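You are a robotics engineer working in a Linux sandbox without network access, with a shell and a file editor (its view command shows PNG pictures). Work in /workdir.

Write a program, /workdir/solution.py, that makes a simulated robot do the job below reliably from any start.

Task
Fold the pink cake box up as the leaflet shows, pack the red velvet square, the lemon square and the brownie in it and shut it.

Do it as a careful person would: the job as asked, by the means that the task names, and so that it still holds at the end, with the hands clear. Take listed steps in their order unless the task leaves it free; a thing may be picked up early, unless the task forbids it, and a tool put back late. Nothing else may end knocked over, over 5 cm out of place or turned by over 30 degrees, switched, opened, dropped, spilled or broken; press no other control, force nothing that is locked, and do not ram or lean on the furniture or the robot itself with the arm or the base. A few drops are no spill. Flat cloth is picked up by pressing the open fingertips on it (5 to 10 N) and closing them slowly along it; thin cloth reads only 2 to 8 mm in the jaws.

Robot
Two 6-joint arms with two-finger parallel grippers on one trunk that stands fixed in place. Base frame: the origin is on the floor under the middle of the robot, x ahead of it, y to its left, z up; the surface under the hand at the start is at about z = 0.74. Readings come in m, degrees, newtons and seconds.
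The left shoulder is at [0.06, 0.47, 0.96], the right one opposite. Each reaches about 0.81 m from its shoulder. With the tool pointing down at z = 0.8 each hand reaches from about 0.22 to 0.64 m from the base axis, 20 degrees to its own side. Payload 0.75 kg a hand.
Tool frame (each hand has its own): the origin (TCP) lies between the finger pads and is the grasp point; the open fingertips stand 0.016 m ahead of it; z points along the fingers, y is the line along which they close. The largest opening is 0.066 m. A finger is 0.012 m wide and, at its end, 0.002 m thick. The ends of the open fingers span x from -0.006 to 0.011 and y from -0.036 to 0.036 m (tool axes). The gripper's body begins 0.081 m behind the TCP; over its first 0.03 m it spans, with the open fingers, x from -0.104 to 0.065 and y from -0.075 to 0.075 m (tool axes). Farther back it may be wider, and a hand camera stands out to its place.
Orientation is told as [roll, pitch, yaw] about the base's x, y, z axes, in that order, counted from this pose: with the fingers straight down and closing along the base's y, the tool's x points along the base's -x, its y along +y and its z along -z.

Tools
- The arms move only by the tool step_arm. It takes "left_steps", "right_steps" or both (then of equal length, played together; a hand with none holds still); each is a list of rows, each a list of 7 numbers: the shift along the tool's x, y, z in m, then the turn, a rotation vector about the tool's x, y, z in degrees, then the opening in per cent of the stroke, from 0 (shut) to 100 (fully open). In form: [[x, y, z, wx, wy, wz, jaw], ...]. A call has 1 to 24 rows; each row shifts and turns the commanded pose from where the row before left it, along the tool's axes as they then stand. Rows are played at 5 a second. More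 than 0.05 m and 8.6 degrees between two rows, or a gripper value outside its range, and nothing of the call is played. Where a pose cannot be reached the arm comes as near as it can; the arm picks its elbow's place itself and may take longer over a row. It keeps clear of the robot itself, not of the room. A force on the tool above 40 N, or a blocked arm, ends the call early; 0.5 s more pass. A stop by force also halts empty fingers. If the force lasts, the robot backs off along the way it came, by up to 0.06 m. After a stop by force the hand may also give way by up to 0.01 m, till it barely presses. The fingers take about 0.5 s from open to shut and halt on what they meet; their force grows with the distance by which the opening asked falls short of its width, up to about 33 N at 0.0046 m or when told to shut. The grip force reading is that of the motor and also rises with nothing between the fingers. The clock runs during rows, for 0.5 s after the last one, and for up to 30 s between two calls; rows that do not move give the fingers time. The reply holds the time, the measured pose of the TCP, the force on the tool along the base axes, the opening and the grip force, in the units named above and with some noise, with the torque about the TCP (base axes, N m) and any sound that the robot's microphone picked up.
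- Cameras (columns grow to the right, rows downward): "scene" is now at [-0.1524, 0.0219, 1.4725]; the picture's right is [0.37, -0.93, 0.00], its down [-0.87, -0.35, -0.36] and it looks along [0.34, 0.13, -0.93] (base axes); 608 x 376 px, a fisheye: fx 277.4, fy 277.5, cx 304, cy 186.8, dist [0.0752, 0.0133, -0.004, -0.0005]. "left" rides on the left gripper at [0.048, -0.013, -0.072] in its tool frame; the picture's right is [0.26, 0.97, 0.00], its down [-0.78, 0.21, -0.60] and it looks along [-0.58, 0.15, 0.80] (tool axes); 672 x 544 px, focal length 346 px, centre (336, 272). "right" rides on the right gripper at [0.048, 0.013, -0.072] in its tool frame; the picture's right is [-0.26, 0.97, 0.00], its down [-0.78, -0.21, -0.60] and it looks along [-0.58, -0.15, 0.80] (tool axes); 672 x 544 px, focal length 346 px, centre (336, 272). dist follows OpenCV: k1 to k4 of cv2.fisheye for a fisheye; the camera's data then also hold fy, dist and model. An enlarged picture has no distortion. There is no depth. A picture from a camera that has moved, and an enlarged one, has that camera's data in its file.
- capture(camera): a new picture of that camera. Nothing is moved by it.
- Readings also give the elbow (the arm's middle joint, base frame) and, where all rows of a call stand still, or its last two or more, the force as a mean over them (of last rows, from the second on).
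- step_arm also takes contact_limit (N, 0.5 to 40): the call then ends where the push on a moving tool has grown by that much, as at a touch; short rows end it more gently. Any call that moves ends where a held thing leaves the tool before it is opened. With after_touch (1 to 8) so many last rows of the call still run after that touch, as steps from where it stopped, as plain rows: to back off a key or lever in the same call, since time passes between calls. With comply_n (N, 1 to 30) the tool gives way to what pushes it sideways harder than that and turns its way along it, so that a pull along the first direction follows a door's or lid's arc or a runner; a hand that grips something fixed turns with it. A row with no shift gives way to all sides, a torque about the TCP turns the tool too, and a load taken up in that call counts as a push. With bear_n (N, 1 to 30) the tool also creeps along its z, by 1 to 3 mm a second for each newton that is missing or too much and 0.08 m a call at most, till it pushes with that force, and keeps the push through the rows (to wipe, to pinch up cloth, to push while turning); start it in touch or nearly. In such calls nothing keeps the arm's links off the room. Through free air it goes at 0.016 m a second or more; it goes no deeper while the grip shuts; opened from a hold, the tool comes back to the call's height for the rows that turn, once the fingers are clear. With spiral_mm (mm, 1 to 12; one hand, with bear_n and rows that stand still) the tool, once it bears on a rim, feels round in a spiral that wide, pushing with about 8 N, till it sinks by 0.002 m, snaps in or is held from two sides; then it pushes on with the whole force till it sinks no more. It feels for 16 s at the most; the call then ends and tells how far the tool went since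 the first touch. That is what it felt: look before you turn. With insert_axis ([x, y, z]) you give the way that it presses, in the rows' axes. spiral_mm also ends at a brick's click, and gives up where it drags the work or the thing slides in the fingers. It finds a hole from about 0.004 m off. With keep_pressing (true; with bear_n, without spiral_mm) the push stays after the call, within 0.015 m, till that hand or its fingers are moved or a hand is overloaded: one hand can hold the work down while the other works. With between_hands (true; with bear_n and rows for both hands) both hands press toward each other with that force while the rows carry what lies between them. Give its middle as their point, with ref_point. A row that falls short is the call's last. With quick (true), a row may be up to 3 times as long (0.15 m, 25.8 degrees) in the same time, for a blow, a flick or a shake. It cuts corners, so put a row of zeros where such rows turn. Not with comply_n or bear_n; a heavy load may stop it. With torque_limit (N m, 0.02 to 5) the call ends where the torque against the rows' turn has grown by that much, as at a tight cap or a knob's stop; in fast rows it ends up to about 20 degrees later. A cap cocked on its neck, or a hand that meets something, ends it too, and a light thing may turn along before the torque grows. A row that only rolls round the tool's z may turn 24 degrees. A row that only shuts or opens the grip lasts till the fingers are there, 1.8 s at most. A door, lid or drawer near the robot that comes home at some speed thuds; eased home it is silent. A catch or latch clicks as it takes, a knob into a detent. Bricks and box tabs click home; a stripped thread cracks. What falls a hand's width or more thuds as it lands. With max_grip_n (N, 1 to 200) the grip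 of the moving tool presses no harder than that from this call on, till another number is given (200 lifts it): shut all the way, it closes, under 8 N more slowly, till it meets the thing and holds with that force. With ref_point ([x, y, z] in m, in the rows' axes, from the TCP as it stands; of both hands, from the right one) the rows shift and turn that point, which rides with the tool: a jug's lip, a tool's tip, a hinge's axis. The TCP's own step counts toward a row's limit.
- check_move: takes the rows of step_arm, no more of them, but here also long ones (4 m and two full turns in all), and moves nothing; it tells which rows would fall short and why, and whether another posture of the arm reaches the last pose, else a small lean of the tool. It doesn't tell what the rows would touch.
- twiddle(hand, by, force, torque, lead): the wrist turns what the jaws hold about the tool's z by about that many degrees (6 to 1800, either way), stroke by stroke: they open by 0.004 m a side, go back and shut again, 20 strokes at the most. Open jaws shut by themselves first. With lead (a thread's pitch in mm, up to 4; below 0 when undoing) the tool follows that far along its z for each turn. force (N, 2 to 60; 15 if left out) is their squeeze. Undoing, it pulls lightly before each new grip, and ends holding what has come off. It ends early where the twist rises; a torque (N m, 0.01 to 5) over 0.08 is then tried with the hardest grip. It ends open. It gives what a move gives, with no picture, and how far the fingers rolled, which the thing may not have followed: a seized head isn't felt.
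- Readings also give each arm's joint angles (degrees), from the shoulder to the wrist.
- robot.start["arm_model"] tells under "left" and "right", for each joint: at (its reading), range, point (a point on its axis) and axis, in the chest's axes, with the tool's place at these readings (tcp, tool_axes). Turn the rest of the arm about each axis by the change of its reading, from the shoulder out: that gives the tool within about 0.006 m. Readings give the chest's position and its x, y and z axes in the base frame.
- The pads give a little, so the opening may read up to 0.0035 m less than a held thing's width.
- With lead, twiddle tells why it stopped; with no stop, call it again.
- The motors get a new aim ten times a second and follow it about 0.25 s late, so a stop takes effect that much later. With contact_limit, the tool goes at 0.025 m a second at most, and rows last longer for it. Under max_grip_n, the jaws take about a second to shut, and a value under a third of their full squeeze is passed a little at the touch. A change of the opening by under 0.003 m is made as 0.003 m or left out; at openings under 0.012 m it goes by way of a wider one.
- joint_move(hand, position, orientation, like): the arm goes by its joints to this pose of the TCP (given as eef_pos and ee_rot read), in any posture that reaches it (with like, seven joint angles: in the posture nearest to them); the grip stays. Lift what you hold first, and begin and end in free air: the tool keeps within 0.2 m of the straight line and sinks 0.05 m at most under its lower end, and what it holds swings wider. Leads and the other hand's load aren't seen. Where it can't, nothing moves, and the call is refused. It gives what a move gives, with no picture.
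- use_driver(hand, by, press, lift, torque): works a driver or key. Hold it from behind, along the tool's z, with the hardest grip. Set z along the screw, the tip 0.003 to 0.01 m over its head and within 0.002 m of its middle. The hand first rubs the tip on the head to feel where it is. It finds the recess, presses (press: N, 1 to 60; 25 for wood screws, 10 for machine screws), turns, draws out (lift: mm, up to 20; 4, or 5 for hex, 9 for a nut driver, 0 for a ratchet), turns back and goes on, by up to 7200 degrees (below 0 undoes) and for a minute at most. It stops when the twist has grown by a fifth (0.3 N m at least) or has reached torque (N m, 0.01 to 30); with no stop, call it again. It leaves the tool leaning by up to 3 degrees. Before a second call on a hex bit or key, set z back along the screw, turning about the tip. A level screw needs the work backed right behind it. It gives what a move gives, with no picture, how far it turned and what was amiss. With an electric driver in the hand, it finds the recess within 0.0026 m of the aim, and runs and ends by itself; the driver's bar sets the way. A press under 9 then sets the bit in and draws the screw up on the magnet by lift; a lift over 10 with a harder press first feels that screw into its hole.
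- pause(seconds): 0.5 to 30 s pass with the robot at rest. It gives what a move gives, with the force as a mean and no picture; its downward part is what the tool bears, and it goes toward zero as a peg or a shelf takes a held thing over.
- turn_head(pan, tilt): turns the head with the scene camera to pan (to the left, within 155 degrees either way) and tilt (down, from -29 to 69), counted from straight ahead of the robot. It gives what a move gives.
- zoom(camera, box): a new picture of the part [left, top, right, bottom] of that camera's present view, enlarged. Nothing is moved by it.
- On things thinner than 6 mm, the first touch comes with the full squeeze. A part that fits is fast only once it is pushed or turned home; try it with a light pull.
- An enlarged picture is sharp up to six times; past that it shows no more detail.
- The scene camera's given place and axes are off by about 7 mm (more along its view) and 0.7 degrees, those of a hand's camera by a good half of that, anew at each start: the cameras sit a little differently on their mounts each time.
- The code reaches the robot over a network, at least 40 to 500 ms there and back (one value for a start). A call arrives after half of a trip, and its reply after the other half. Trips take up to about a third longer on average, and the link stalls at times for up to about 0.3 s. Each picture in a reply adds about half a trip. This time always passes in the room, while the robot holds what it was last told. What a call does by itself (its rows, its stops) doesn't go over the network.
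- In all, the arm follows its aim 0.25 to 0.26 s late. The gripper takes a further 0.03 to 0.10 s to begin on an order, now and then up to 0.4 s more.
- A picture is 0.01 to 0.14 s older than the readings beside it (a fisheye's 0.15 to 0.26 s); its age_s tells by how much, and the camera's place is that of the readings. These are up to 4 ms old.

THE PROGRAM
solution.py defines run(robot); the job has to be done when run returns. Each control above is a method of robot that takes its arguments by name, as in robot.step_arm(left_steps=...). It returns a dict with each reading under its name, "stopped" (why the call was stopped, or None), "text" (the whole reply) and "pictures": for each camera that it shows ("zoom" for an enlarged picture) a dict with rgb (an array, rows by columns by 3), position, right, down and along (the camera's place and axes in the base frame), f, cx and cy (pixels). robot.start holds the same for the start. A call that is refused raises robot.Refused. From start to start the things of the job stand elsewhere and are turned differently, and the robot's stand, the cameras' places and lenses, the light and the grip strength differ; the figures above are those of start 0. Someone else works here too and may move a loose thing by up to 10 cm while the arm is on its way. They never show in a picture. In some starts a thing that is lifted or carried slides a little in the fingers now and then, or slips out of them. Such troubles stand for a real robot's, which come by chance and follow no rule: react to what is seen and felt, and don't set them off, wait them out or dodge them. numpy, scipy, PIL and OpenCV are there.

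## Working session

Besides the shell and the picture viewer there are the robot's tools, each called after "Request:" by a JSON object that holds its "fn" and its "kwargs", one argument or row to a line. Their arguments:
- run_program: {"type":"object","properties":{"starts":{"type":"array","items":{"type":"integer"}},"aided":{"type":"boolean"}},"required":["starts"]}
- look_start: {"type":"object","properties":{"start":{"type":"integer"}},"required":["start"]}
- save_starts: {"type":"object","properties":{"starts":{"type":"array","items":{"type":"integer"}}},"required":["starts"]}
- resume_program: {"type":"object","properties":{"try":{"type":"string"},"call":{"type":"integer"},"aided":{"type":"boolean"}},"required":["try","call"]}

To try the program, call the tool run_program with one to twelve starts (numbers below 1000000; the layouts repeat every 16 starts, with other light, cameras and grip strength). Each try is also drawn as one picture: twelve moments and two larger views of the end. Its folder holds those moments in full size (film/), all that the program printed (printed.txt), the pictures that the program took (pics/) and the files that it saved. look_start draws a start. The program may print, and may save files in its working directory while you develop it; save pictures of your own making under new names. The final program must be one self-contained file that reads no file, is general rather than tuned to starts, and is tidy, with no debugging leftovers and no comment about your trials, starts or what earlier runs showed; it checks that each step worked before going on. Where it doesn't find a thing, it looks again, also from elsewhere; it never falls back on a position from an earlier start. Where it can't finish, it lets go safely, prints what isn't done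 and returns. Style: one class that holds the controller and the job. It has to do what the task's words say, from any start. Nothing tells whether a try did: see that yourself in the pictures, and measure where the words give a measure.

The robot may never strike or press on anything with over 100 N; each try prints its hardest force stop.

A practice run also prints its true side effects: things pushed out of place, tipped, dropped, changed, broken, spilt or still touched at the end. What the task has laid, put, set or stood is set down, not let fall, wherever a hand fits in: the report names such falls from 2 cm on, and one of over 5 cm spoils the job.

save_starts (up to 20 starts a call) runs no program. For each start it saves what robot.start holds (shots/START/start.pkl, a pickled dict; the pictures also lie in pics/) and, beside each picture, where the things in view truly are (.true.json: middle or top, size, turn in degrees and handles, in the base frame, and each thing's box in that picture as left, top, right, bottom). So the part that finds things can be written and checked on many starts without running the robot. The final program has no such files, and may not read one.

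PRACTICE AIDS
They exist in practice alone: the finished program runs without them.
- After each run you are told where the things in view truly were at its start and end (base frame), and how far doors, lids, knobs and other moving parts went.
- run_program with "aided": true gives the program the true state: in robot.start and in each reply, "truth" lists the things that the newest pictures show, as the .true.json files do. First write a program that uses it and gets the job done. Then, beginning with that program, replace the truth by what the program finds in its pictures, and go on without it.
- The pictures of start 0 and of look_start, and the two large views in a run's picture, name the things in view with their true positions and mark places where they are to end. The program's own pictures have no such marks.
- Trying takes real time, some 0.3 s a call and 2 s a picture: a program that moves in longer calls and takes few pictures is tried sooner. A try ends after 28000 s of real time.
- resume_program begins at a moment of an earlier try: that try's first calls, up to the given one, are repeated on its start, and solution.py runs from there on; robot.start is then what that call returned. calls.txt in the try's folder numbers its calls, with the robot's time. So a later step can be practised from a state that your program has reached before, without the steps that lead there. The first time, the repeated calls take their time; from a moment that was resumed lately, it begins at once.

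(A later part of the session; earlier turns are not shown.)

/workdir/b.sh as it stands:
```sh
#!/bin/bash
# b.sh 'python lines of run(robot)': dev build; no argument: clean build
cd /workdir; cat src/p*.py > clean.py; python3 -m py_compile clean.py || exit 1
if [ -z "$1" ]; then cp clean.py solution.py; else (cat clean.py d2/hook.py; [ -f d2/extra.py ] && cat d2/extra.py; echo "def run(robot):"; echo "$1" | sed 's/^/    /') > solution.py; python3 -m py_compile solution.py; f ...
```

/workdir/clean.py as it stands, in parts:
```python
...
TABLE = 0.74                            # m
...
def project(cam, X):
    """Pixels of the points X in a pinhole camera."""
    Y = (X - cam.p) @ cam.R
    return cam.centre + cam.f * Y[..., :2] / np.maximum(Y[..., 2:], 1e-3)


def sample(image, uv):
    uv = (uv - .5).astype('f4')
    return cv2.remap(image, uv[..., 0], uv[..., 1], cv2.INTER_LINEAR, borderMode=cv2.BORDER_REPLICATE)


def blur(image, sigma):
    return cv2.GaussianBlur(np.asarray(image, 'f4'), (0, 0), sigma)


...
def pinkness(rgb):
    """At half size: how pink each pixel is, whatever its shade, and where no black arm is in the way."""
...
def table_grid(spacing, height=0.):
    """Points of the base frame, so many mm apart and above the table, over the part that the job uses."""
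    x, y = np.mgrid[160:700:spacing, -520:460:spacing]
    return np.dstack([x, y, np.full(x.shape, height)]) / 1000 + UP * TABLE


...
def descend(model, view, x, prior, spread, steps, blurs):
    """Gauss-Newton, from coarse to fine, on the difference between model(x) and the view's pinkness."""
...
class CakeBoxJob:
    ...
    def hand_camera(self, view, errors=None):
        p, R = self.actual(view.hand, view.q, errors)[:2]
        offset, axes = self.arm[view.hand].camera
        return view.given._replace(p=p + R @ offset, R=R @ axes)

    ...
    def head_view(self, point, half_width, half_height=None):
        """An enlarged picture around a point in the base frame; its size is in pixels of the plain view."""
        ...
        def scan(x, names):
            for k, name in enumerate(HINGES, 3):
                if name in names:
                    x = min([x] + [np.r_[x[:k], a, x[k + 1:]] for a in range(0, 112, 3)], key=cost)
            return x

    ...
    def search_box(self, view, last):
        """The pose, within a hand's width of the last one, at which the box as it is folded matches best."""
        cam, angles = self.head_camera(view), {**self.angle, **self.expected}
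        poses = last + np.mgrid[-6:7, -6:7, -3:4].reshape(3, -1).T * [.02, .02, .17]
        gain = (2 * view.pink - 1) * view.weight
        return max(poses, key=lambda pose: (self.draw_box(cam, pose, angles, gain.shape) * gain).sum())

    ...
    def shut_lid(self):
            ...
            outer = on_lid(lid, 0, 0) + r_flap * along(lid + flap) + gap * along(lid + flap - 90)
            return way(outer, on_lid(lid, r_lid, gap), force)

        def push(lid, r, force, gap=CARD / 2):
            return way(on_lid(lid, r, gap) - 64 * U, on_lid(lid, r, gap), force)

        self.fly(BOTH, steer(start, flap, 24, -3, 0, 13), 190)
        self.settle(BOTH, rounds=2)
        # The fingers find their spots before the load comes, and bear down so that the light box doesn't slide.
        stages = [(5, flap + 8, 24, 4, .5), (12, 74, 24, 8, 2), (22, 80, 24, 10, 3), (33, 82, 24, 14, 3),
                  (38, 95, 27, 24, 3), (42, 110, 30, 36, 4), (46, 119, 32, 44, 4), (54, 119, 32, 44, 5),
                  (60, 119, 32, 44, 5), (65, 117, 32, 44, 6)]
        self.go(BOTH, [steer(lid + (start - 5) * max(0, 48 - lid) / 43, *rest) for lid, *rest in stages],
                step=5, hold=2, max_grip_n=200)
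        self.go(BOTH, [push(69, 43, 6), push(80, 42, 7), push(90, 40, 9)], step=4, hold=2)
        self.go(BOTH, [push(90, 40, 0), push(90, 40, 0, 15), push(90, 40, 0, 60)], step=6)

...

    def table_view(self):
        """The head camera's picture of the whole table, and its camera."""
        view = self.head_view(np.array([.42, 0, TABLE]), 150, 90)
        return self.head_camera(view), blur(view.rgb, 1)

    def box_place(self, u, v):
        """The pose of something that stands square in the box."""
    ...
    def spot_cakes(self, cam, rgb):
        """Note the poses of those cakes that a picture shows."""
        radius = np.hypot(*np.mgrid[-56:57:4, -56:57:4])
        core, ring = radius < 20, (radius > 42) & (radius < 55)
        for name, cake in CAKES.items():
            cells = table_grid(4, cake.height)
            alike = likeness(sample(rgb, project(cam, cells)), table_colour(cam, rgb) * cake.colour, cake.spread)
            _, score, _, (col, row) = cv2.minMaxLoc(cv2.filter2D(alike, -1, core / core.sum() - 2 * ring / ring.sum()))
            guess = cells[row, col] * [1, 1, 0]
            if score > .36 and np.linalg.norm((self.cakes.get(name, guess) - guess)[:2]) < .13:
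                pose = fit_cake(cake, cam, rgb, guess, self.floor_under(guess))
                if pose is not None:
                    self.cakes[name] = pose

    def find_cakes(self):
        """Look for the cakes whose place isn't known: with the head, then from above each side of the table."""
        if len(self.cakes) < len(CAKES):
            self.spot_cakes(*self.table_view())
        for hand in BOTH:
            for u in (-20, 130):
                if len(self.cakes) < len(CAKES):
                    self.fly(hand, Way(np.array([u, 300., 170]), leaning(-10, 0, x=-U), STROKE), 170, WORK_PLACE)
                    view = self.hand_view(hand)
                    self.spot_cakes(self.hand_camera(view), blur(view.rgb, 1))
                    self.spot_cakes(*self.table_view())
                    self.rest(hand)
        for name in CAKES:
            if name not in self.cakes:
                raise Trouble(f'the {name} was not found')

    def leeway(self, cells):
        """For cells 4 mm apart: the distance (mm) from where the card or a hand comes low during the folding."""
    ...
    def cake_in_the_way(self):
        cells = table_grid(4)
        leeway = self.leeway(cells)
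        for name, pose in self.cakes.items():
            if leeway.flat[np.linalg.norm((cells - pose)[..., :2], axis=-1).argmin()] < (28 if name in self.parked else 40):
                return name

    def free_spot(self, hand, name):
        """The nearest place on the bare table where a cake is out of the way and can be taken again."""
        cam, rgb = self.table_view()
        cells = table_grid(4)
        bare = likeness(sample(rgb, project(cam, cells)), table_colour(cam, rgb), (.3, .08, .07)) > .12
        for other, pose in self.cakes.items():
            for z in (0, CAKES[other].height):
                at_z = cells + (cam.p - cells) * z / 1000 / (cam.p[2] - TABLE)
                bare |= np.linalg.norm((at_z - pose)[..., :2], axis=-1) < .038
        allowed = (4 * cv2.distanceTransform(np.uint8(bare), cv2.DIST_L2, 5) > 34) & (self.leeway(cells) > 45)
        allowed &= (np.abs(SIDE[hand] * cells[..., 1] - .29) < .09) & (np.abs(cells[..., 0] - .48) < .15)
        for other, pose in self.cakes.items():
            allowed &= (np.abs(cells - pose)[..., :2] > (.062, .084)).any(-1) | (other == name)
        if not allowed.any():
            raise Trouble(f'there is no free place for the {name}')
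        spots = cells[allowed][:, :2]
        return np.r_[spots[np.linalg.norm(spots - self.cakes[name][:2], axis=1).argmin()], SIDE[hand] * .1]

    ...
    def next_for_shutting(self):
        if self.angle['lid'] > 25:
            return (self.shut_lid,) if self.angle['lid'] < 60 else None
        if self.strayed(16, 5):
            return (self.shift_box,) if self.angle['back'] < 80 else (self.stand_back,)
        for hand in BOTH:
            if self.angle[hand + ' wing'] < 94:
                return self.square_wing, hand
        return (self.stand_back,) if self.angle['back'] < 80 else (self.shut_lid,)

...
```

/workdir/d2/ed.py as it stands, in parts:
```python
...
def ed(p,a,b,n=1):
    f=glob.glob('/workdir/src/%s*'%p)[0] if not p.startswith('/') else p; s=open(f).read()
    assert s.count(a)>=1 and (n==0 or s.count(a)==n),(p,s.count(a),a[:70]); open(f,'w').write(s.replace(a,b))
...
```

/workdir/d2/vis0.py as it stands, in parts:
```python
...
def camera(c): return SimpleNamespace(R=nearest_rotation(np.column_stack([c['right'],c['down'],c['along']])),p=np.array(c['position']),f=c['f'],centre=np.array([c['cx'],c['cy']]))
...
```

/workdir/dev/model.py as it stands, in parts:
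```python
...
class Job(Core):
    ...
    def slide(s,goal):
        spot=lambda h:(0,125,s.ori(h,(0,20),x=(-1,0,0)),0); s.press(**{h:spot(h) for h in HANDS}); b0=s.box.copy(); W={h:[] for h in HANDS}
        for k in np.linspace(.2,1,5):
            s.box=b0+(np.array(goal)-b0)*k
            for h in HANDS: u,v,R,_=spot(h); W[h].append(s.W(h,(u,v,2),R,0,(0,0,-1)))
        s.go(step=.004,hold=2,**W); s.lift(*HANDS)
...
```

```bash
cd /workdir; cat src/p3_eyes.py; cat d2/hook.py; cat d2/extra.py
```

```text
    # ------------------------------------------------------------------ hand cameras

    def hand_view(self, hand):
        picture = self.robot.capture(camera=hand)['pictures'][hand]
        return SimpleNamespace(hand=hand, q=self.joints(hand), rgb=picture['rgb'], given=pinhole(picture))

    def hand_camera(self, view, errors=None):
        p, R = self.actual(view.hand, view.q, errors)[:2]
        offset, axes = self.arm[view.hand].camera
        return view.given._replace(p=p + R @ offset, R=R @ axes)

    def find_camera_mount(self, hand, views):
        """Place a hand's camera relative to the fingertips, by the open fingers' outlines in its pictures."""
        image = blur(np.median([view.rgb.max(2) for view in views], 0), .8)
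        given = views[0].given
        guess = given._replace(p=np.array([.0483, -.0128 * SIDE[hand], -.0728]),
                               R=self.nominal(hand, views[0].q)[1].T @ given.R)
        X, along = [], []
        for g in (1, -1):
            for corner, slope in (([-.0027, g * .0333, .016], [-.351, g * .0955, -1]),
                                  ([.0071, g * .0355, .016], [.202, g * .4385, -1])):
                X += [np.add(corner, np.multiply(slope, d)) for d in np.linspace(.002, .04, 12)]
                along += [slope] * 12
            X += [[x, g * .0333, .016] for x in np.linspace(-.001, .005, 6)]
            along += [U] * 6
        X = np.array(X)
        inside = np.column_stack([np.full(len(X), .002), np.sign(X[:, 1]) * .0345, X[:, 2] - .004])

        def contrast(uv):
            v = sample(image, uv)
            return (v[:, 4:] - v[:, :-4]) * (v[:, :-4] < 100)

        cam = fit_edges(guess, X, np.array(along), X - inside, contrast, (45, 30, 15, 8, 4, 3), [.004] * 6).cam
        self.arm[hand].camera = (cam.p - TIP, cam.R)

    def locate_camera(self, view):
        """Fit a hand camera's pose in the box frame (in metres) to the outline of the flat blank."""
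        rgb = blur(view.rgb, .8)
        pink = rgb[..., 0] - rgb[..., 1]
        square = np.ones((9, 9), 'u1')
        dark = cv2.dilate(cv2.morphologyEx(np.uint8(rgb.max(2) < 75), cv2.MORPH_OPEN, square), square).astype('f4')
        clear = panel_at(CUTS.p + 6 * CUTS.normal) < 0
        X, out = (CUTS.p[clear] + UP * CARD / 2) / 1000, CUTS.normal[clear]

        def contrast(uv):
            v = sample(pink, uv)
            seen = (uv > 3).all(2) & (uv < np.subtract(pink.shape[::-1], 3)).all(2) & (sample(dark, uv) == 0)
            return (v[:, :-4] - v[:, 4:]) * seen[:, 2:-2]

        origin, axes = self.box_frame()
        cam = self.hand_camera(view)
        guess = cam._replace(p=axes.T @ (cam.p - origin), R=axes.T @ cam.R)
        return fit_edges(guess, X, np.cross(out, UP), out, contrast, (60, 50, 40, 30, 20, 14, 8, 5, 4, 4),
                         [.02] * 3 + [.12] * 3)

    def survey(self):
        """Measure the arms' errors and the blank's pose from both hands' pictures of the flat blank."""
        views = []
        place = np.r_[np.clip(self.box[0], .34, .40), self.box[1], 0]
        for k, (u, v, z, roll, pitch, spin) in enumerate(SURVEY):
            way = Way(np.array([u, v, z], float), from_rpy([roll, pitch, 0]) @ turn(UP, spin), STROKE)
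            if k == 0:
                self.fly(BOTH, way, 150, place)
            else:
                self.play({hand: self.line(hand, [self.to_base(hand, way, place)], 25, 5) for hand in BOTH}, 1)
            self.settle(BOTH)
            views += [self.hand_view(hand) for hand in BOTH]
        for hand in BOTH:
            self.find_camera_mount(hand, [view for view in views if view.hand == hand])
        fits = [(view, self.locate_camera(view)) for view in views]
        floor = np.diag([.0005] * 3 + [.002] * 3) ** 2
        fits = [(view, fit.cam, np.linalg.cholesky(np.linalg.inv(fit.covariance + floor)).T)
                for view, fit in fits if fit.matched > max(70, .85 * fit.found)]
        if min(sum(view.hand == hand for view, _, _ in fits) for hand in BOTH) < 5:
            return False

        def residuals(x):
            errors = dict(zip(BOTH, x[3:].reshape(2, -1)))
            origin, axes = self.box_frame(x[:3])
            terms = [e / ARM_SPREAD for e in errors.values()]
            for view, seen, weight in fits:
                cam = self.hand_camera(view, errors[view.hand])
                terms.append(weight @ np.r_[axes.T @ (cam.p - origin) - seen.p, logm(axes.T @ cam.R @ seen.R.T)])
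            return np.concatenate(terms)

        x = np.r_[self.box, np.zeros(2 * len(ARM_SPREAD))]
        for tolerance in (1000, 30, 6, 3, 2, 2):
            r = residuals(x)
            J = np.column_stack([(residuals(x + e * 1e-5) - r) / 1e-5 for e in np.eye(len(x))])
            weighted = J.T / np.hypot(1, r / tolerance)
            x = x - np.linalg.solve(weighted @ J, weighted @ r)
        if np.std(residuals(x)) > 2:
            return False
        self.box = x[:3]
        for hand, errors in zip(BOTH, x[3:].reshape(2, -1)):
            self.arm[hand].errors = errors
        return True

    # ------------------------------------------------------------------ head camera

    def head_view(self, point, half_width, half_height=None):
        """An enlarged picture around a point in the base frame; its size is in pixels of the plain view."""
        eye = self.head.fisheye
        ray = pinhole(eye).R.T @ (point - eye['position'])
        K = np.array([[eye['f'], 0, eye['cx']], [0, eye['fy'], eye['cy']], [0, 0, 1]])
        centre = cv2.fisheye.distortPoints((ray[:2] / ray[2])[None, None], K, np.array(eye['dist']))[0, 0]
        half = np.array([half_width, half_height or half_width])
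        box = np.r_[centre - half, centre + half].astype(int).tolist()
        picture = self.robot.zoom(camera='scene', box=box)['pictures']['zoom']
        return SimpleNamespace(rgb=picture['rgb'], given=pinhole(picture))

    def head_camera(self, view, error=None):
        """The view's camera, shifted and turned about the work place by its measured error."""
        error = self.head.error if error is None else error
        pivot = np.array([WORK_PLACE[0] + .05, 0, TABLE])
        Q = expm(error[3:])
        return view.given._replace(p=pivot + Q @ (view.given.p - pivot) + error[:3], R=Q @ view.given.R)

    def box_view(self):
        """A picture of the box with its pinkness and how much each pixel counts."""
        origin, axes = self.box_frame()
        view = self.head_view(origin + axes @ [.04, 0, .02], 64 if len(self.locked) == 2 else 86)
        view.pink, view.weight = pinkness(view.rgb)
        edge = project(self.head_camera(view), PLATFORM_EDGE[[0, -1]] + .01 * U) / 2
        cv2.fillConvexPoly(view.weight, np.int32([*edge, *edge[::-1] + (0, 999)]), 0)
        view.glare = halved(np.clip((blur(view.rgb[..., 0], .8) - 200) / 25, 0, 1))
        if self.head.backdrop:
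            earlier, masks = self.head.backdrop
            pixels = np.dstack(np.meshgrid(*(np.arange(1., n, 2) for n in view.rgb.shape[1::-1])))
            pink, bright = cv2.split(sample(masks, project(earlier, view.given.p + rays(view.given, pixels)) / 2))
            view.weight *= (1 - pink) * (1 - bright * view.glare * (1 - view.pink))
            view.pink = np.maximum(view.pink, view.glare * (1 - bright))
        return view

    def draw_box(self, cam, box, angles, shape):
        origin, axes = self.box_frame(box)
        return draw_card(cam._replace(p=axes.T @ (cam.p - origin) * 1000, R=axes.T @ cam.R), angles, shape)

    def find_blank(self):
        """Find the flat blank anywhere on the table before the robot."""
        view = self.head_view(np.array([.42, 0, TABLE]), 150, 90)
        cells = table_grid(4)
        pink = sample(pinkness(view.rgb)[0], project(self.head_camera(view), cells) / 2)
        pink = cv2.copyMakeBorder(pink, *[63] * 4, cv2.BORDER_CONSTANT, value=0)
        offsets = np.dstack(np.mgrid[-252:253:4, -252:253:4])
        best = (0,)
        for heading in range(-88, 90, 2):
            shape = np.float32(panel_at(offsets @ turn(UP, heading)[:2, :2]) >= 0)
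            template = 1.5 * shape - .5 * cv2.dilate(shape, disc(13))
            _, score, _, (col, row) = cv2.minMaxLoc(cv2.matchTemplate(pink, template, cv2.TM_CCORR) / shape.sum())
            best = max(best, (score, *cells[row, col, :2], np.radians(heading)))
        if best[0] < .7:
            return False
        self.box = np.array(best[1:])
        return True

    def align_head_camera(self, view):
        """Correct the head camera so that it shows the flat blank where the hands' cameras found it."""
        def model(error):
            return self.draw_box(self.head_camera(view, error), self.box, {}, view.pink.shape)

        self.head.error = descend(model, view, np.zeros(6), np.zeros(6), np.array([.015] * 3 + [.012] * 3),
                                  np.array([.001, .001, .003, .01, .01, .005]), (10, 8, 4, 4, 2, 1.2, 1.2))
        beside = cv2.dilate(model(self.head.error), disc(9)) < .1
        masks = np.float32(np.dstack([view.pink > .3, halved(view.rgb[..., 0]) > 175]) & beside[..., None])
        self.head.backdrop = (view.given, cv2.dilate(masks, disc(5)))

    def track(self, view):
        """Fit the box's pose and hinge angles to a picture; tell the share of the box that doesn't match."""
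        cam = self.head_camera(view)
        prior = np.r_[self.box, [self.expected.get(n, self.angle[n]) for n in HINGES]]
        loose = {'back': 2, **dict.fromkeys(self.settled, .01), **dict.fromkeys(self.expected, 25)}
        spread = np.r_[.02, .02, .1, [loose.get(n, 6) for n in HINGES]]
        steps = np.r_[.001, .001, .008, [1 if n in ('back', 'lid') or 'outer' in n else 2 for n in HINGES]]

        def model(x):
            return self.draw_box(cam, x[:3], dict(zip(HINGES, x[3:])), view.pink.shape)

        def cost(x):
            wrong = np.minimum(blur((model(x) - view.pink) * view.weight, 1.5) ** 2, .3)
            return wrong.sum() + 2 * np.log1p(((x - prior) / spread) ** 2).sum()

        def scan(x, names):
            for k, name in enumerate(HINGES, 3):
                if name in names:
                    x = min([x] + [np.r_[x[:k], a, x[k + 1:]] for a in range(0, 112, 3)], key=cost)
            return x

        stiff = np.r_[1, 1, 1, [.1 if n in ('back', 'lid') else .01 for n in HINGES]]
        x = descend(model, view, prior, prior, spread * stiff, steps, (10, 6, 3))
        x = descend(model, view, scan(x, {'front', *self.expected} if len(self.locked) < 2 else self.expected), prior, spread / 4, steps, (4, 2))
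        x = descend(model, view, scan(x, self.expected), prior, spread, steps, (2, 1.2, 1.2))
        drawn = model(x)
        wrong = np.abs(blur((drawn - view.pink) * view.weight, 1.5)) * (cv2.dilate(drawn, disc(11)) > .5) > .5
        return x, wrong.sum() / max(drawn.sum(), 1)

    def side_view(self):
        """The middle of a hand camera's picture from beside the box."""
        self.fly('left', Way(np.array([0., 180, 177]), leaning(0, 40, y=U), STROKE), 177)
        view = self.hand_view('left')
        self.rest('left')
        cam = self.hand_camera(view)
        zoom = 600 / cam.f
        shift = 280 - zoom * project(cam, self.box_frame()[0] + .05 * UP)
        view.cam = cam._replace(f=zoom * cam.f, centre=zoom * cam.centre + shift)
        view.pink, view.weight = pinkness(cv2.warpAffine(view.rgb, np.c_[zoom * np.eye(2), shift], (560, 560)))
        return view

    def measure_lid(self, view):
        """Fit the lid and its flap to a view from the side; from the head, a lid ajar looks shut."""
        def model(x):
            angles = {**self.angle, 'front': 90, 'back': 90, 'lid': x[3], 'flap': x[4]}
            return self.draw_box(view.cam._replace(p=view.cam.p + x[:3]), self.box, angles, view.pink.shape)

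        starts = [np.r_[ZERO, lid, flap] for lid, flap in ((90, 90), (72, 100), (47, 58), (20, 58))]
        fits = [descend(model, view, x, x, np.r_[[.005] * 3, 15, 15], np.r_[[.001] * 3, 1, 2], (6, 3, 1.5))
                for x in starts]
        x = min(fits, key=lambda x: np.abs((model(x) - view.pink) * view.weight).sum())
        self.angle.update(back=90, lid=x[3], flap=x[4])

    def view_with_cakes(self):
        """Like box_view, but the cakes in the picture are noted and don't count."""
        view = self.box_view()
        cam = self.head_camera(view)
        self.spot_cakes(cam, blur(view.rgb, 1))
        for name, pose in self.cakes.items():
            corners = np.vstack([cake_outline(pose, z, CAKE_HALF + 5) for z in (0, CAKES[name].height + CARD)])
            cv2.fillConvexPoly(view.weight, cv2.convexHull(np.int32(project(cam, corners) / 2)), 0)
        return view

    def search_box(self, view, last):
        """The pose, within a hand's width of the last one, at which the box as it is folded matches best."""
        cam, angles = self.head_camera(view), {**self.angle, **self.expected}
        poses = last + np.mgrid[-6:7, -6:7, -3:4].reshape(3, -1).T * [.02, .02, .17]
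        gain = (2 * view.pink - 1) * view.weight
        return max(poses, key=lambda pose: (self.draw_box(cam, pose, angles, gain.shape) * gain).sum())

    def look(self):
        """With the hands at rest, see where the box stands and how far each hinge is folded."""
        for hand in BOTH:
            if self.miss(hand) > 10:
                self.anchor(hand)
        view, last = self.view_with_cakes(), self.box
        x, misfit = self.track(view)
        # If that fits badly, the box may have been pushed away, with the step done or not.
        for self.expected in (self.expected, {name: self.angle[name] for name in self.expected}):
            if misfit > .025:
                self.box = self.search_box(view, last)
                x, misfit = min((x, misfit), self.track(self.view_with_cakes()), key=lambda fit: fit[1])
        if misfit > .15:
            raise Trouble('the box does not look as it should')
        self.box, self.angle, self.expected = x[:3], dict(zip(HINGES, x[3:])), {}
        if self.angle['lid'] > 25:
            self.measure_lid(self.side_view())


# ======================================================================= dev hook
import pickle, time, glob, os
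np.set_printoptions(precision=1,suppress=True,linewidth=200)
MOCK=False; LAG=[]
def short(n):
    w=n.replace('pink cake box','').split()
    if not w: return 'base'
    if w[0] in BOTH: return w[0]+' '+{'front':'front ear','back':'back ear','lid':'wing','outer':'outer','wall':'top','inner':'inner'}[w[1]]
    return {'tuck':'flap'}.get(w[0],w[0])
def abbr(n): return n.replace('left ','L').replace('right ','R').replace('front ear','fe').replace('back ear','be').replace('outer','o').replace('inner','i').replace('top','t').replace('wing','w').replace('front','F').replace('back','B').replace('flap','fl')
def parts(truth): return {short(t['name']):t for t in truth or [] if t['name'].startswith('pink') and 'inside' not in t['name']}
def true_angles(T):
    A={n:t['now'] for n,t in T.items() if 'now' in t}
    if 'base' not in T: return A
    y=np.radians(T['base']['yaw']+90)
    def el(k,sg):
        X=[np.array(T[g+k]['axis'])*m*sg for g,m in(('left ',1),('right ',-1)) if g+k in T]
        if X: x=np.mean(X,0); return (np.degrees(np.arctan2(x[2],sg*(x[0]*np.cos(y)+x[1]*np.sin(y))))+60)%360-60
    for n,a in(('back',el('back ear',1)),('front',el('front ear',-1))):
        if n not in A and a is not None: A[n]=a
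    a=el('wing',1)
    if 'lid' not in A and a is not None and 'back' in A: A['lid']=a-A['back']
    return A
def true_box(T):
    A=panel_poses(true_angles(T)); M=[[0,0]]; X=[T['base']['centre'][:2]]
    for n,t in T.items():
        par=PANELS[n].parent
        if 'pivot' in t and (par=='base' or n.endswith('ear')):
            p=PANELS[n].pivot.copy()
            if n.endswith('ear'): p[0]=73.25*np.sign(PANELS[n].shape[0][0])
            M.append((A[par][0]@p+A[par][1])[:2]/1000); X.append(t['pivot'][:2])
    M=np.array(M)@[1,1j]; X=np.array(X)@[1,1j]; a=np.angle(((X-X.mean())*(M-M.mean()).conj()).sum()) if len(M)>2 else np.radians(T['base']['yaw']+90); c=X.mean()-M.mean()*np.exp(1j*a)
    return np.array([c.real,c.imag,a])
class Spy:
    def __init__(c,r,n=0): c.r=r; c.n=n; c.start=r.start; c.Refused=r.Refused; c.truth=r.start.get('truth'); c.log=[]; c.note=''
    def __getattr__(c,k):
        def f(**kw):
            c.n+=1; r=getattr(c.r,k)(**kw)
            if r.get('pictures'): c.truth=r.get('truth'); c.pic=list(r['pictures'].values())[0]
            if r.get('heard'): c.note+=' <%s>'%r['heard'][:20]
            if r.get('stopped'): c.note+=' STOP#%d(%s)'%(c.n,'lost' if 'left the tool' in r['stopped'] else 'force '+r['stopped'][:90])
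            if k=='step_arm': c.log.append((c.n,{x:r[x] for x in r if x.endswith(('force','opening','eef_pos'))}))
            return r
        return f
class Dev(CakeBoxJob):
    off=None; prev={}; tag=''; shown=False; tries=0
    def play(s,paths,hold=0,**kw):
        super().play(paths,hold,**kw)
        if MOCK or s.reply['stopped']: return
        for h in paths:
            a=s.arm[h]; q=a.q+(a.lead[1]*(1+a.sense)+a.lead[-1]*(1-a.sense))/2-s.sag(h,a.q); fr=sys._getframe(1).f_code.co_name
            if not a.load.any() and (fr in('fly','settle','survey')): LAG.append((h,fr,q,s.joints(h),a.q,a.sense.copy(),s.nominal(h,s.joints(h)),s.reply[h+'_ft_force']))
    def keep(s,name,**kw): pickle.dump(dict(pic=s.robot.pic,truth=s.robot.truth,**kw),open('%s%03d.pk'%(name,s.robot.n),'wb'))
    def state(s): return {k:v for k,v in vars(s).items() if k not in('robot','reply') and not callable(v)}
    def mark(s):
        if not MOCK: pickle.dump(plain(dict(s.state(),calls=s.robot.n)),open('s%03d.pkl'%s.robot.n,'wb'))
    def track(s,view):
        t=time.process_time(); before=plain(dict(box=s.box,angle=s.angle,expected=s.expected,head=s.head,locked=s.locked,settled=s.settled)); x,m=super().track(view); s.keep('v',before=before,tag=s.tag)
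        A=dict(zip(HINGES,x[3:])); T=parts(s.robot.truth); TA=true_angles(T); pose='%d,%d,%.0f'%(*((x[:2]-WORK_PLACE[:2])*1e3).round(),np.degrees(x[2]))
        if 'base' in T:
            d=x[:3]-true_box(T)
            if s.off is None: s.off=d; pose+=' off%s'%(d*[1e3,1e3,57.3])
            e=(d-s.off)*[1e3,1e3,57.3]
            if np.abs(e*[1,1,3]).max()>2: pose+=' ERR%s'%e
            if T['base']['tilt']>1: pose+=' TILT%d'%T['base']['tilt']
        show=[n for n in HINGES if n in s.expected and abs(A[n]-s.angle[n])>2 or abs(TA.get(n,A[n])-s.prev.get(n,0))>5]
        print('#%d'%s.robot.n,s.tag+s.robot.note,'|',' '.join('%s%d'%(abbr(n),round(A[n]))+('' if n not in TA and not T else '?' if n not in TA else '(%d)'%round(TA[n]) if abs(TA[n]-A[n])>3 else '') for n in show),'|',pose,'m%.0f'%(m*1e3) if m>.004 else '')
        if 'cake' in s.tag and 'base' in T:
            b=true_box(T); out=[]
            for t in s.robot.truth:
                if t['name'] in CAKES and (t['name'][0]==s.tag[-1] or s.tag[0] in 'sg' or t['name'][0]=='r'==s.tag[-1]):
                    z=(complex(*t['centre'][:2])-complex(*b[:2]))*np.exp(-1j*b[2])*1e3; mine=s.cakes.get(t['name']); keep=s.box; s.box=x[:3]
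                    out.append('%s %d,%d,%d'%(t['name'][:3],round(z.real),round(z.imag),(t['yaw']-np.degrees(b[2])+45)%90-45)+(' TILT%d'%t['tilt'] if t['tilt']>2 else '')+(' (%.0f,%.0f,%.0f)'%s.in_box(mine) if mine is not None else ' (?)')); s.box=keep
            print('    ',' | '.join(out))
        s.prev=dict(s.prev,**{n:TA.get(n,A[n]) for n in show}); s.robot.note=''; return x,m
    def spot_cakes(s,cam,rgb):
        super().spot_cakes(cam,rgb)
        if sys._getframe(1).f_code.co_name!='view_with_cakes': s.keep('c',cam=plain(cam))
    def hand_view(s,hand):
        v=super().hand_view(hand)
        if sys._getframe(1).f_code.co_name in('pick_cake','side_view'): s.keep('h',cam=plain(s.hand_camera(v)),tag=s.tag)
        return v
    def measure_lid(s,view):
        super().measure_lid(view); print('     side view: lid %.0f flap %.0f'%(s.angle['lid'],s.angle['flap']),'(%s)'%true_angles(parts(s.robot.truth)).get('lid'))
    def attempt(s,action,*a):
        s.tag=action.__name__+''.join(' '+str(x)[0] for x in a); s.tries+=1
        if s.tries>getattr(s,'limit',99): raise Trouble('dev limit')
        super().attempt(action,*a); s.mark()
    def peek(s,tag='',at=(0,0,40),half=64):
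        if MOCK: return
        o,R=s.box_frame(); s.head_view(o+R@np.array(at)/1000,half); T=parts(s.robot.truth); TA=true_angles(T); P=getattr(s,'pk',s.prev)
        s.pk=dict(P,**{n:a for n,a in TA.items() if abs(a-P.get(n,0))>1.5}); pose=''
        if 'base' in T: pose='d%d,%d,%d t%d'%(*((true_box(T)+s.off-s.box)*[1e3,1e3,57.3]).round(),T['base']['tilt'])
        print('  ',tag,s.robot.note,'|',*['%s%d'%(abbr(n),round(a)) for n,a in TA.items() if abs(a-P.get(n,0))>1.5],'|',pose,*[h[0]+'%d,%d,%d'%tuple((s.to_box(h,s.joints(h)).p-s.aim(h).p).round())+' F%d,%d,%d'%tuple(s.reply[h+'_ft_force'])+' o%.0f'%s.opening(h) for h in BOTH if s.aim(h).p[1]<330]); s.robot.note=''
    def watch(s,name,pieces=1,**view):
        """peek after every go() of that primitive"""
        f=getattr(s,name); plain_go=s.go
        def go(hands,ways,*a,**kw):
            n=1 if callable(ways) or len(ways)<5 else min(pieces,len(ways))
            for k in range(n):
                plain_go(hands,ways if n==1 else ways[len(ways)*k//n:len(ways)*(k+1)//n],*a,**kw); s.peek('L%d.%d'%(sys._getframe(1).f_lineno,k),**view)
        def g(*a):
            s.go=go
            try: return f(*a)
            finally: del s.go
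        g.__name__=name; setattr(s,name,g)
import sys,builtins
SEQ=[]; QUIET=False
def print(*a):
    builtins.print(*a,file=open('log.txt','a'))
    if not QUIET: builtins.print(*a)
    else:
        t=' '.join(map(str,a))
        if t[0]=='#': w=t.split('|')[0].split(); SEQ.append(''.join(x[:2] for x in w[1].split('_'))+''.join(x[0].upper() for x in w[2:3] if x[0] in 'lrb')+'!'*('STOP' in t and 'force' in t)+'*'*('click' in t) if len(w)>1 else 'b')
        elif t.startswith(('NOT','end')): builtins.print(' '.join(SEQ),t); SEQ.clear()
        elif t[0]!=' ' or 'side view' in t or 'TILT' in t: SEQ.append('['+t.strip()[:70]+']')
def plain(x):
    if isinstance(x,Camera): return ('CAM',*x)
    if isinstance(x,SimpleNamespace): return SimpleNamespace(**plain(vars(x)))
    if isinstance(x,dict): return {k:plain(v) for k,v in x.items()}
    if type(x) in(tuple,list): return type(x)(plain(v) for v in x)
    return x
def unplain(x):
    if type(x)==tuple and len(x)==5 and isinstance(x[0],str) and x[0]=='CAM': return Camera(*x[1:])
    if isinstance(x,SimpleNamespace): return SimpleNamespace(**unplain(vars(x)))
    if isinstance(x,dict): return {k:unplain(v) for k,v in x.items()}
    if type(x) in(tuple,list): return type(x)(unplain(v) for v in x)
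    return x
def begin(robot,resume=None):
    s=Dev(Spy(robot))
    if type(resume)==list:
        def when(r):
            d,n=r.split('/'); return [float(l.split()[1]) for l in open('/workdir/runs/%s/calls.txt'%d) if l.split()[0]==str(int(n))][0]
        resume=min(resume,key=lambda r:abs(when(r)-robot.start['time']))
    if resume:
        run_,n=resume.split('/'); S=unplain(pickle.load(open(glob.glob('/workdir/runs/%s/s%03d.pkl'%(run_+'_*'*('_' not in run_),int(n)))[0],'rb'))); s.robot.n=S.pop('calls'); S.pop('limit',0); vars(s).update(S); s.tries=0
    if resume and 'settled' not in S:
        for h in BOTH: s.arm[h].limits[4,0]=0
        if s.angle['lid']<20: s.angle['back']+=.45*s.angle['lid']; s.angle['lid']=0
        if len(s.locked)==2: s.lock_sides()
    return s
def play(s,first=None,last=None):
    steps=s.steps(); names=[f.__name__ for f in steps]; t=time.time()
    try:
        for f in steps[names.index(first) if first else 0:names.index(last)+1 if last else None]: f(); s.mark()
    except Trouble as e: print('NOT DONE:',e,s.robot.note)
    finally: print('end #%d sim %ds real %ds cpu %ds'%(s.robot.n,s.reply['time'],time.time()-t,time.process_time())); pickle.dump(s.robot.log,open('log.pk','wb')); pickle.dump(LAG,open('lag.pk','wb'))
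def fine(s,name,n=2):
    """play a primitive in short calls and print the forces"""
    f=getattr(s,name)
    def play(paths,hold=0,**kw):
        count=max(map(len,paths.values()))
        if count<6 or not any(p[-1][2].any() or p[0][2].any() for p in paths.values()): return Dev.play(s,paths,hold,**kw)
        for k in range(0,count,n):
            Dev.play(s,{h:p[min(k,len(p)-1):k+n] for h,p in paths.items()},hold if k+n>=count else 0,**kw)
            print('  r%d'%(k+n),*[h[0]+'%d,%d,%d'%tuple((s.reached(h).p-s.aim(h).p).round())+' F%d,%d,%d'%tuple(s.reply[h+'_ft_force'])+' o%.0f/%.0f'%(s.opening(h),s.arm[h].jaw) for h in paths])
    def g(*a):
        s.play=play
        try: return f(*a)
        finally: del s.play
    g.__name__=name; setattr(s,name,g)
```

```bash
cd /workdir; cat d2/ed.py
python3 - <<'E'
exec(open('d2/ed.py').read())
ed('p3','''        x = descend(model, view, scan(x, {'front', *self.expected} if len(self.locked) < 2 else self.expected), prior, spread / 4, steps, (4, 2))
''','''        doubtful = {'front', *self.expected} if len(self.locked) < 2 else self.expected
        x = descend(model, view, scan(x, doubtful), prior, spread / 4, steps, (4, 2))
''')
ed('p3','''        for self.expected in (self.expected, {name: self.angle[name] for name in self.expected}):
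            if misfit > .025:
                self.box = self.search_box(view, last)
''','''        for outcome in (self.expected, {name: self.angle[name] for name in self.expected}):
            if misfit > .025:
                self.expected = outcome
                self.box = self.search_box(view, last)
''')
ed('p5','''            if leeway.flat[np.linalg.norm((cells - pose)[..., :2], axis=-1).argmin()] < (28 if name in self.parked else 40):
''','''            nearest = np.linalg.norm((cells - pose)[..., :2], axis=-1).argmin()
            if leeway.flat[nearest] < (28 if name in self.parked else 40):
''')
ed('p3','''    def head_camera(self, view, error=None):''','''    def table_view(self):
        """The head camera's picture of the whole table, and its camera."""
        view = self.head_view(np.array([.42, 0, TABLE]), 150, 90)
        return self.head_camera(view), view.rgb

    def head_camera(self, view, error=None):''')
ed('p5','''    def table_view(self):
        """The head camera's picture of the whole table, and its camera."""
        view = self.head_view(np.array([.42, 0, TABLE]), 150, 90)
        return self.head_camera(view), blur(view.rgb, 1)

''','')
ed('p3','''        view = self.head_view(np.array([.42, 0, TABLE]), 150, 90)
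        cells = table_grid(4)
        pink = sample(pinkness(view.rgb)[0], project(self.head_camera(view), cells) / 2)
''','''        cam, rgb = self.table_view()
        cells = table_grid(4)
        pink = sample(pinkness(rgb)[0], project(cam, cells) / 2)
''')
# blur inside the users
ed('p5','''        radius = np.hypot(*np.mgrid[-56:57:4, -56:57:4])
''','''        rgb = blur(rgb, 1)
        radius = np.hypot(*np.mgrid[-56:57:4, -56:57:4])
''')
ed('p5','self.spot_cakes(self.hand_camera(view), blur(view.rgb, 1))','self.spot_cakes(self.hand_camera(view), view.rgb)')
ed('p3','self.spot_cakes(cam, blur(view.rgb, 1))','self.spot_cakes(cam, view.rgb)')
ed('p5','''        cam, rgb = self.table_view()
        cells = table_grid(4)
        bare =''','''        cam, rgb = self.table_view()
        rgb, cells = blur(rgb, 1), table_grid(4)
        bare =''')
ed('p6',"self.angle[hand + ' wing'] < 94","self.angle[hand + ' wing'] < 92")
ed('p4','''        # The fingers find their spots before the load comes, and bear down so that the light box doesn't slide.
''','''        # The lid comes forward before the flap is curled. The fingers bear down, so the light box doesn't slide.
''')
E
./b.sh && awk 'length>120{print FILENAME": "FNR}' clean.py; python3 -m pyflakes clean.py 2>&1 | head; grep -n "spot_cakes\|table_view" d2/*.py | head -20; python3 d2/mock.py 2>&1 | tail -30
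```

```text
"""ed(file_prefix, old, new): exact single replacement in src"""
import glob
def ed(p,a,b,n=1):
    f=glob.glob('/workdir/src/%s*'%p)[0] if not p.startswith('/') else p; s=open(f).read()
    assert s.count(a)>=1 and (n==0 or s.count(a)==n),(p,s.count(a),a[:70]); open(f,'w').write(s.replace(a,b))
def redef(p,name,new):
    """replace a whole method or function"""
    import re
    f=glob.glob('/workdir/src/%s*'%p)[0]; s=open(f).read(); m=re.search(r'^( *)def %s\(.*?(?=^\1(def |class |# ---|@)|^[A-Z]|\Z)'%name,s,re.S|re.M); ind=m.group(1)
    open(f,'w').write(s[:m.start()]+(new.strip('\n')+('\n\n' if ind else '\n\n\n') if new.strip() else '')+s[m.end():])
python3.13: No module named pyflakes
d2/ck.py:13:    rgb=blur(e['rgb'],1); s.spot_cakes(cam,rgb); T={t['name']:t for t in d['truth']}
d2/hook.py:77:    def spot_cakes(s,cam,rgb):
d2/hook.py:78:        super().spot_cakes(cam,rgb)
   roll_back:1109 R limit5 5
   fold_ears:1137 L L wing 2
   fold_ears:1137 R R wing 2
   roll_side:1222 hands 2
   roll_side:1223 hands 4
   roll_side:1224 hands 3
   roll_side:1226 hands 4
   roll_side:1222 hands 2
   roll_side:1223 hands 4
   roll_side:1224 hands 3
   roll_side:1226 hands 4
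   square_wing:1308 table 10
   square_wing:1310 table 8
   square_wing:1312 table 9
   square_wing:1308 table 10
   square_wing:1310 table 8
   square_wing:1312 table 9
Traceback (most recent call last):
  File "/workdir/d2/mock.py", line 59, in <module>
    try: getattr(s,name)(*args); s.angle.update(s.expected); s.rest()
         ~~~~~~~^^^^^^^^
AttributeError: 'M' object has no attribute 'tuck_wings'
```

```bash
cd /workdir; sed -n 45,70p d2/mock.py; ./b.sh "global QUIET; QUIET=True; s=begin(robot); play(s)"
```

```text
CASES+=[('pack_cake',(n,),BF) for n in CK]+[('gather_cake',('brownie',),BF),('gather_cake',('lemon square',),BF),('spread_cakes',(),BF),('park_cake',('brownie',),{})]
M.hand_view=lambda s,h:SimpleNamespace(rgb=np.zeros((9,9,3))); M.hand_camera=lambda s,v:None; M.free_spot=lambda s,h,n:np.array([.55,SIDE[h]*.3,SIDE[h]*.1]); fit_cake=lambda c,cam,rgb,pose,floor:pose
def fresh():
    m=Mock(); s=m.s=M(m); s.reply=m.reply(); s.rest(); seen.clear(); return s
def report(name):
    out={}
    for (w,k),d in seen.items(): out.setdefault(w,[]).append('%s %.0f'%(k.replace('left','L').replace('right','R'),d*1e3))
    for w,v in out.items(): print('  ',w,', '.join(v))
    seen.clear()
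if __name__=='__main__':
    nums=[float(a) for a in sys.argv[1:] if not a[0].isalpha()] or [0,0,0]; names=[a for a in sys.argv[1:] if a[0].isalpha()]; tot=0
    for name,args,ang in CASES:
        if names and name not in names: continue
        s=fresh(); s.box=WORK_PLACE+np.array(nums)*[.001,.001,np.pi/180]; s.robot.held=46*(name in('prise_wing','prise_side','pack_cake','park_cake')); s.cakes=dict(CK) if 'gather' not in name else {n:s.box_place(5,58*c.slot) for n,c in CAKES.items()}; s.angle.update(ang); s.locked={h for h in BOTH if s.angle[h+' outer']>80}
        try: getattr(s,name)(*args); s.angle.update(s.expected); s.rest()
        except Trouble as e: print('TROUBLE',name,e,[f.lineno for f in traceback.extract_tb(e.__traceback__)][1:3])
        report(name); tot+=s.robot.rows
    print('rows',tot); pickle.dump(np.vstack(LOW),open('/tmp/low.pk','wb'))
```

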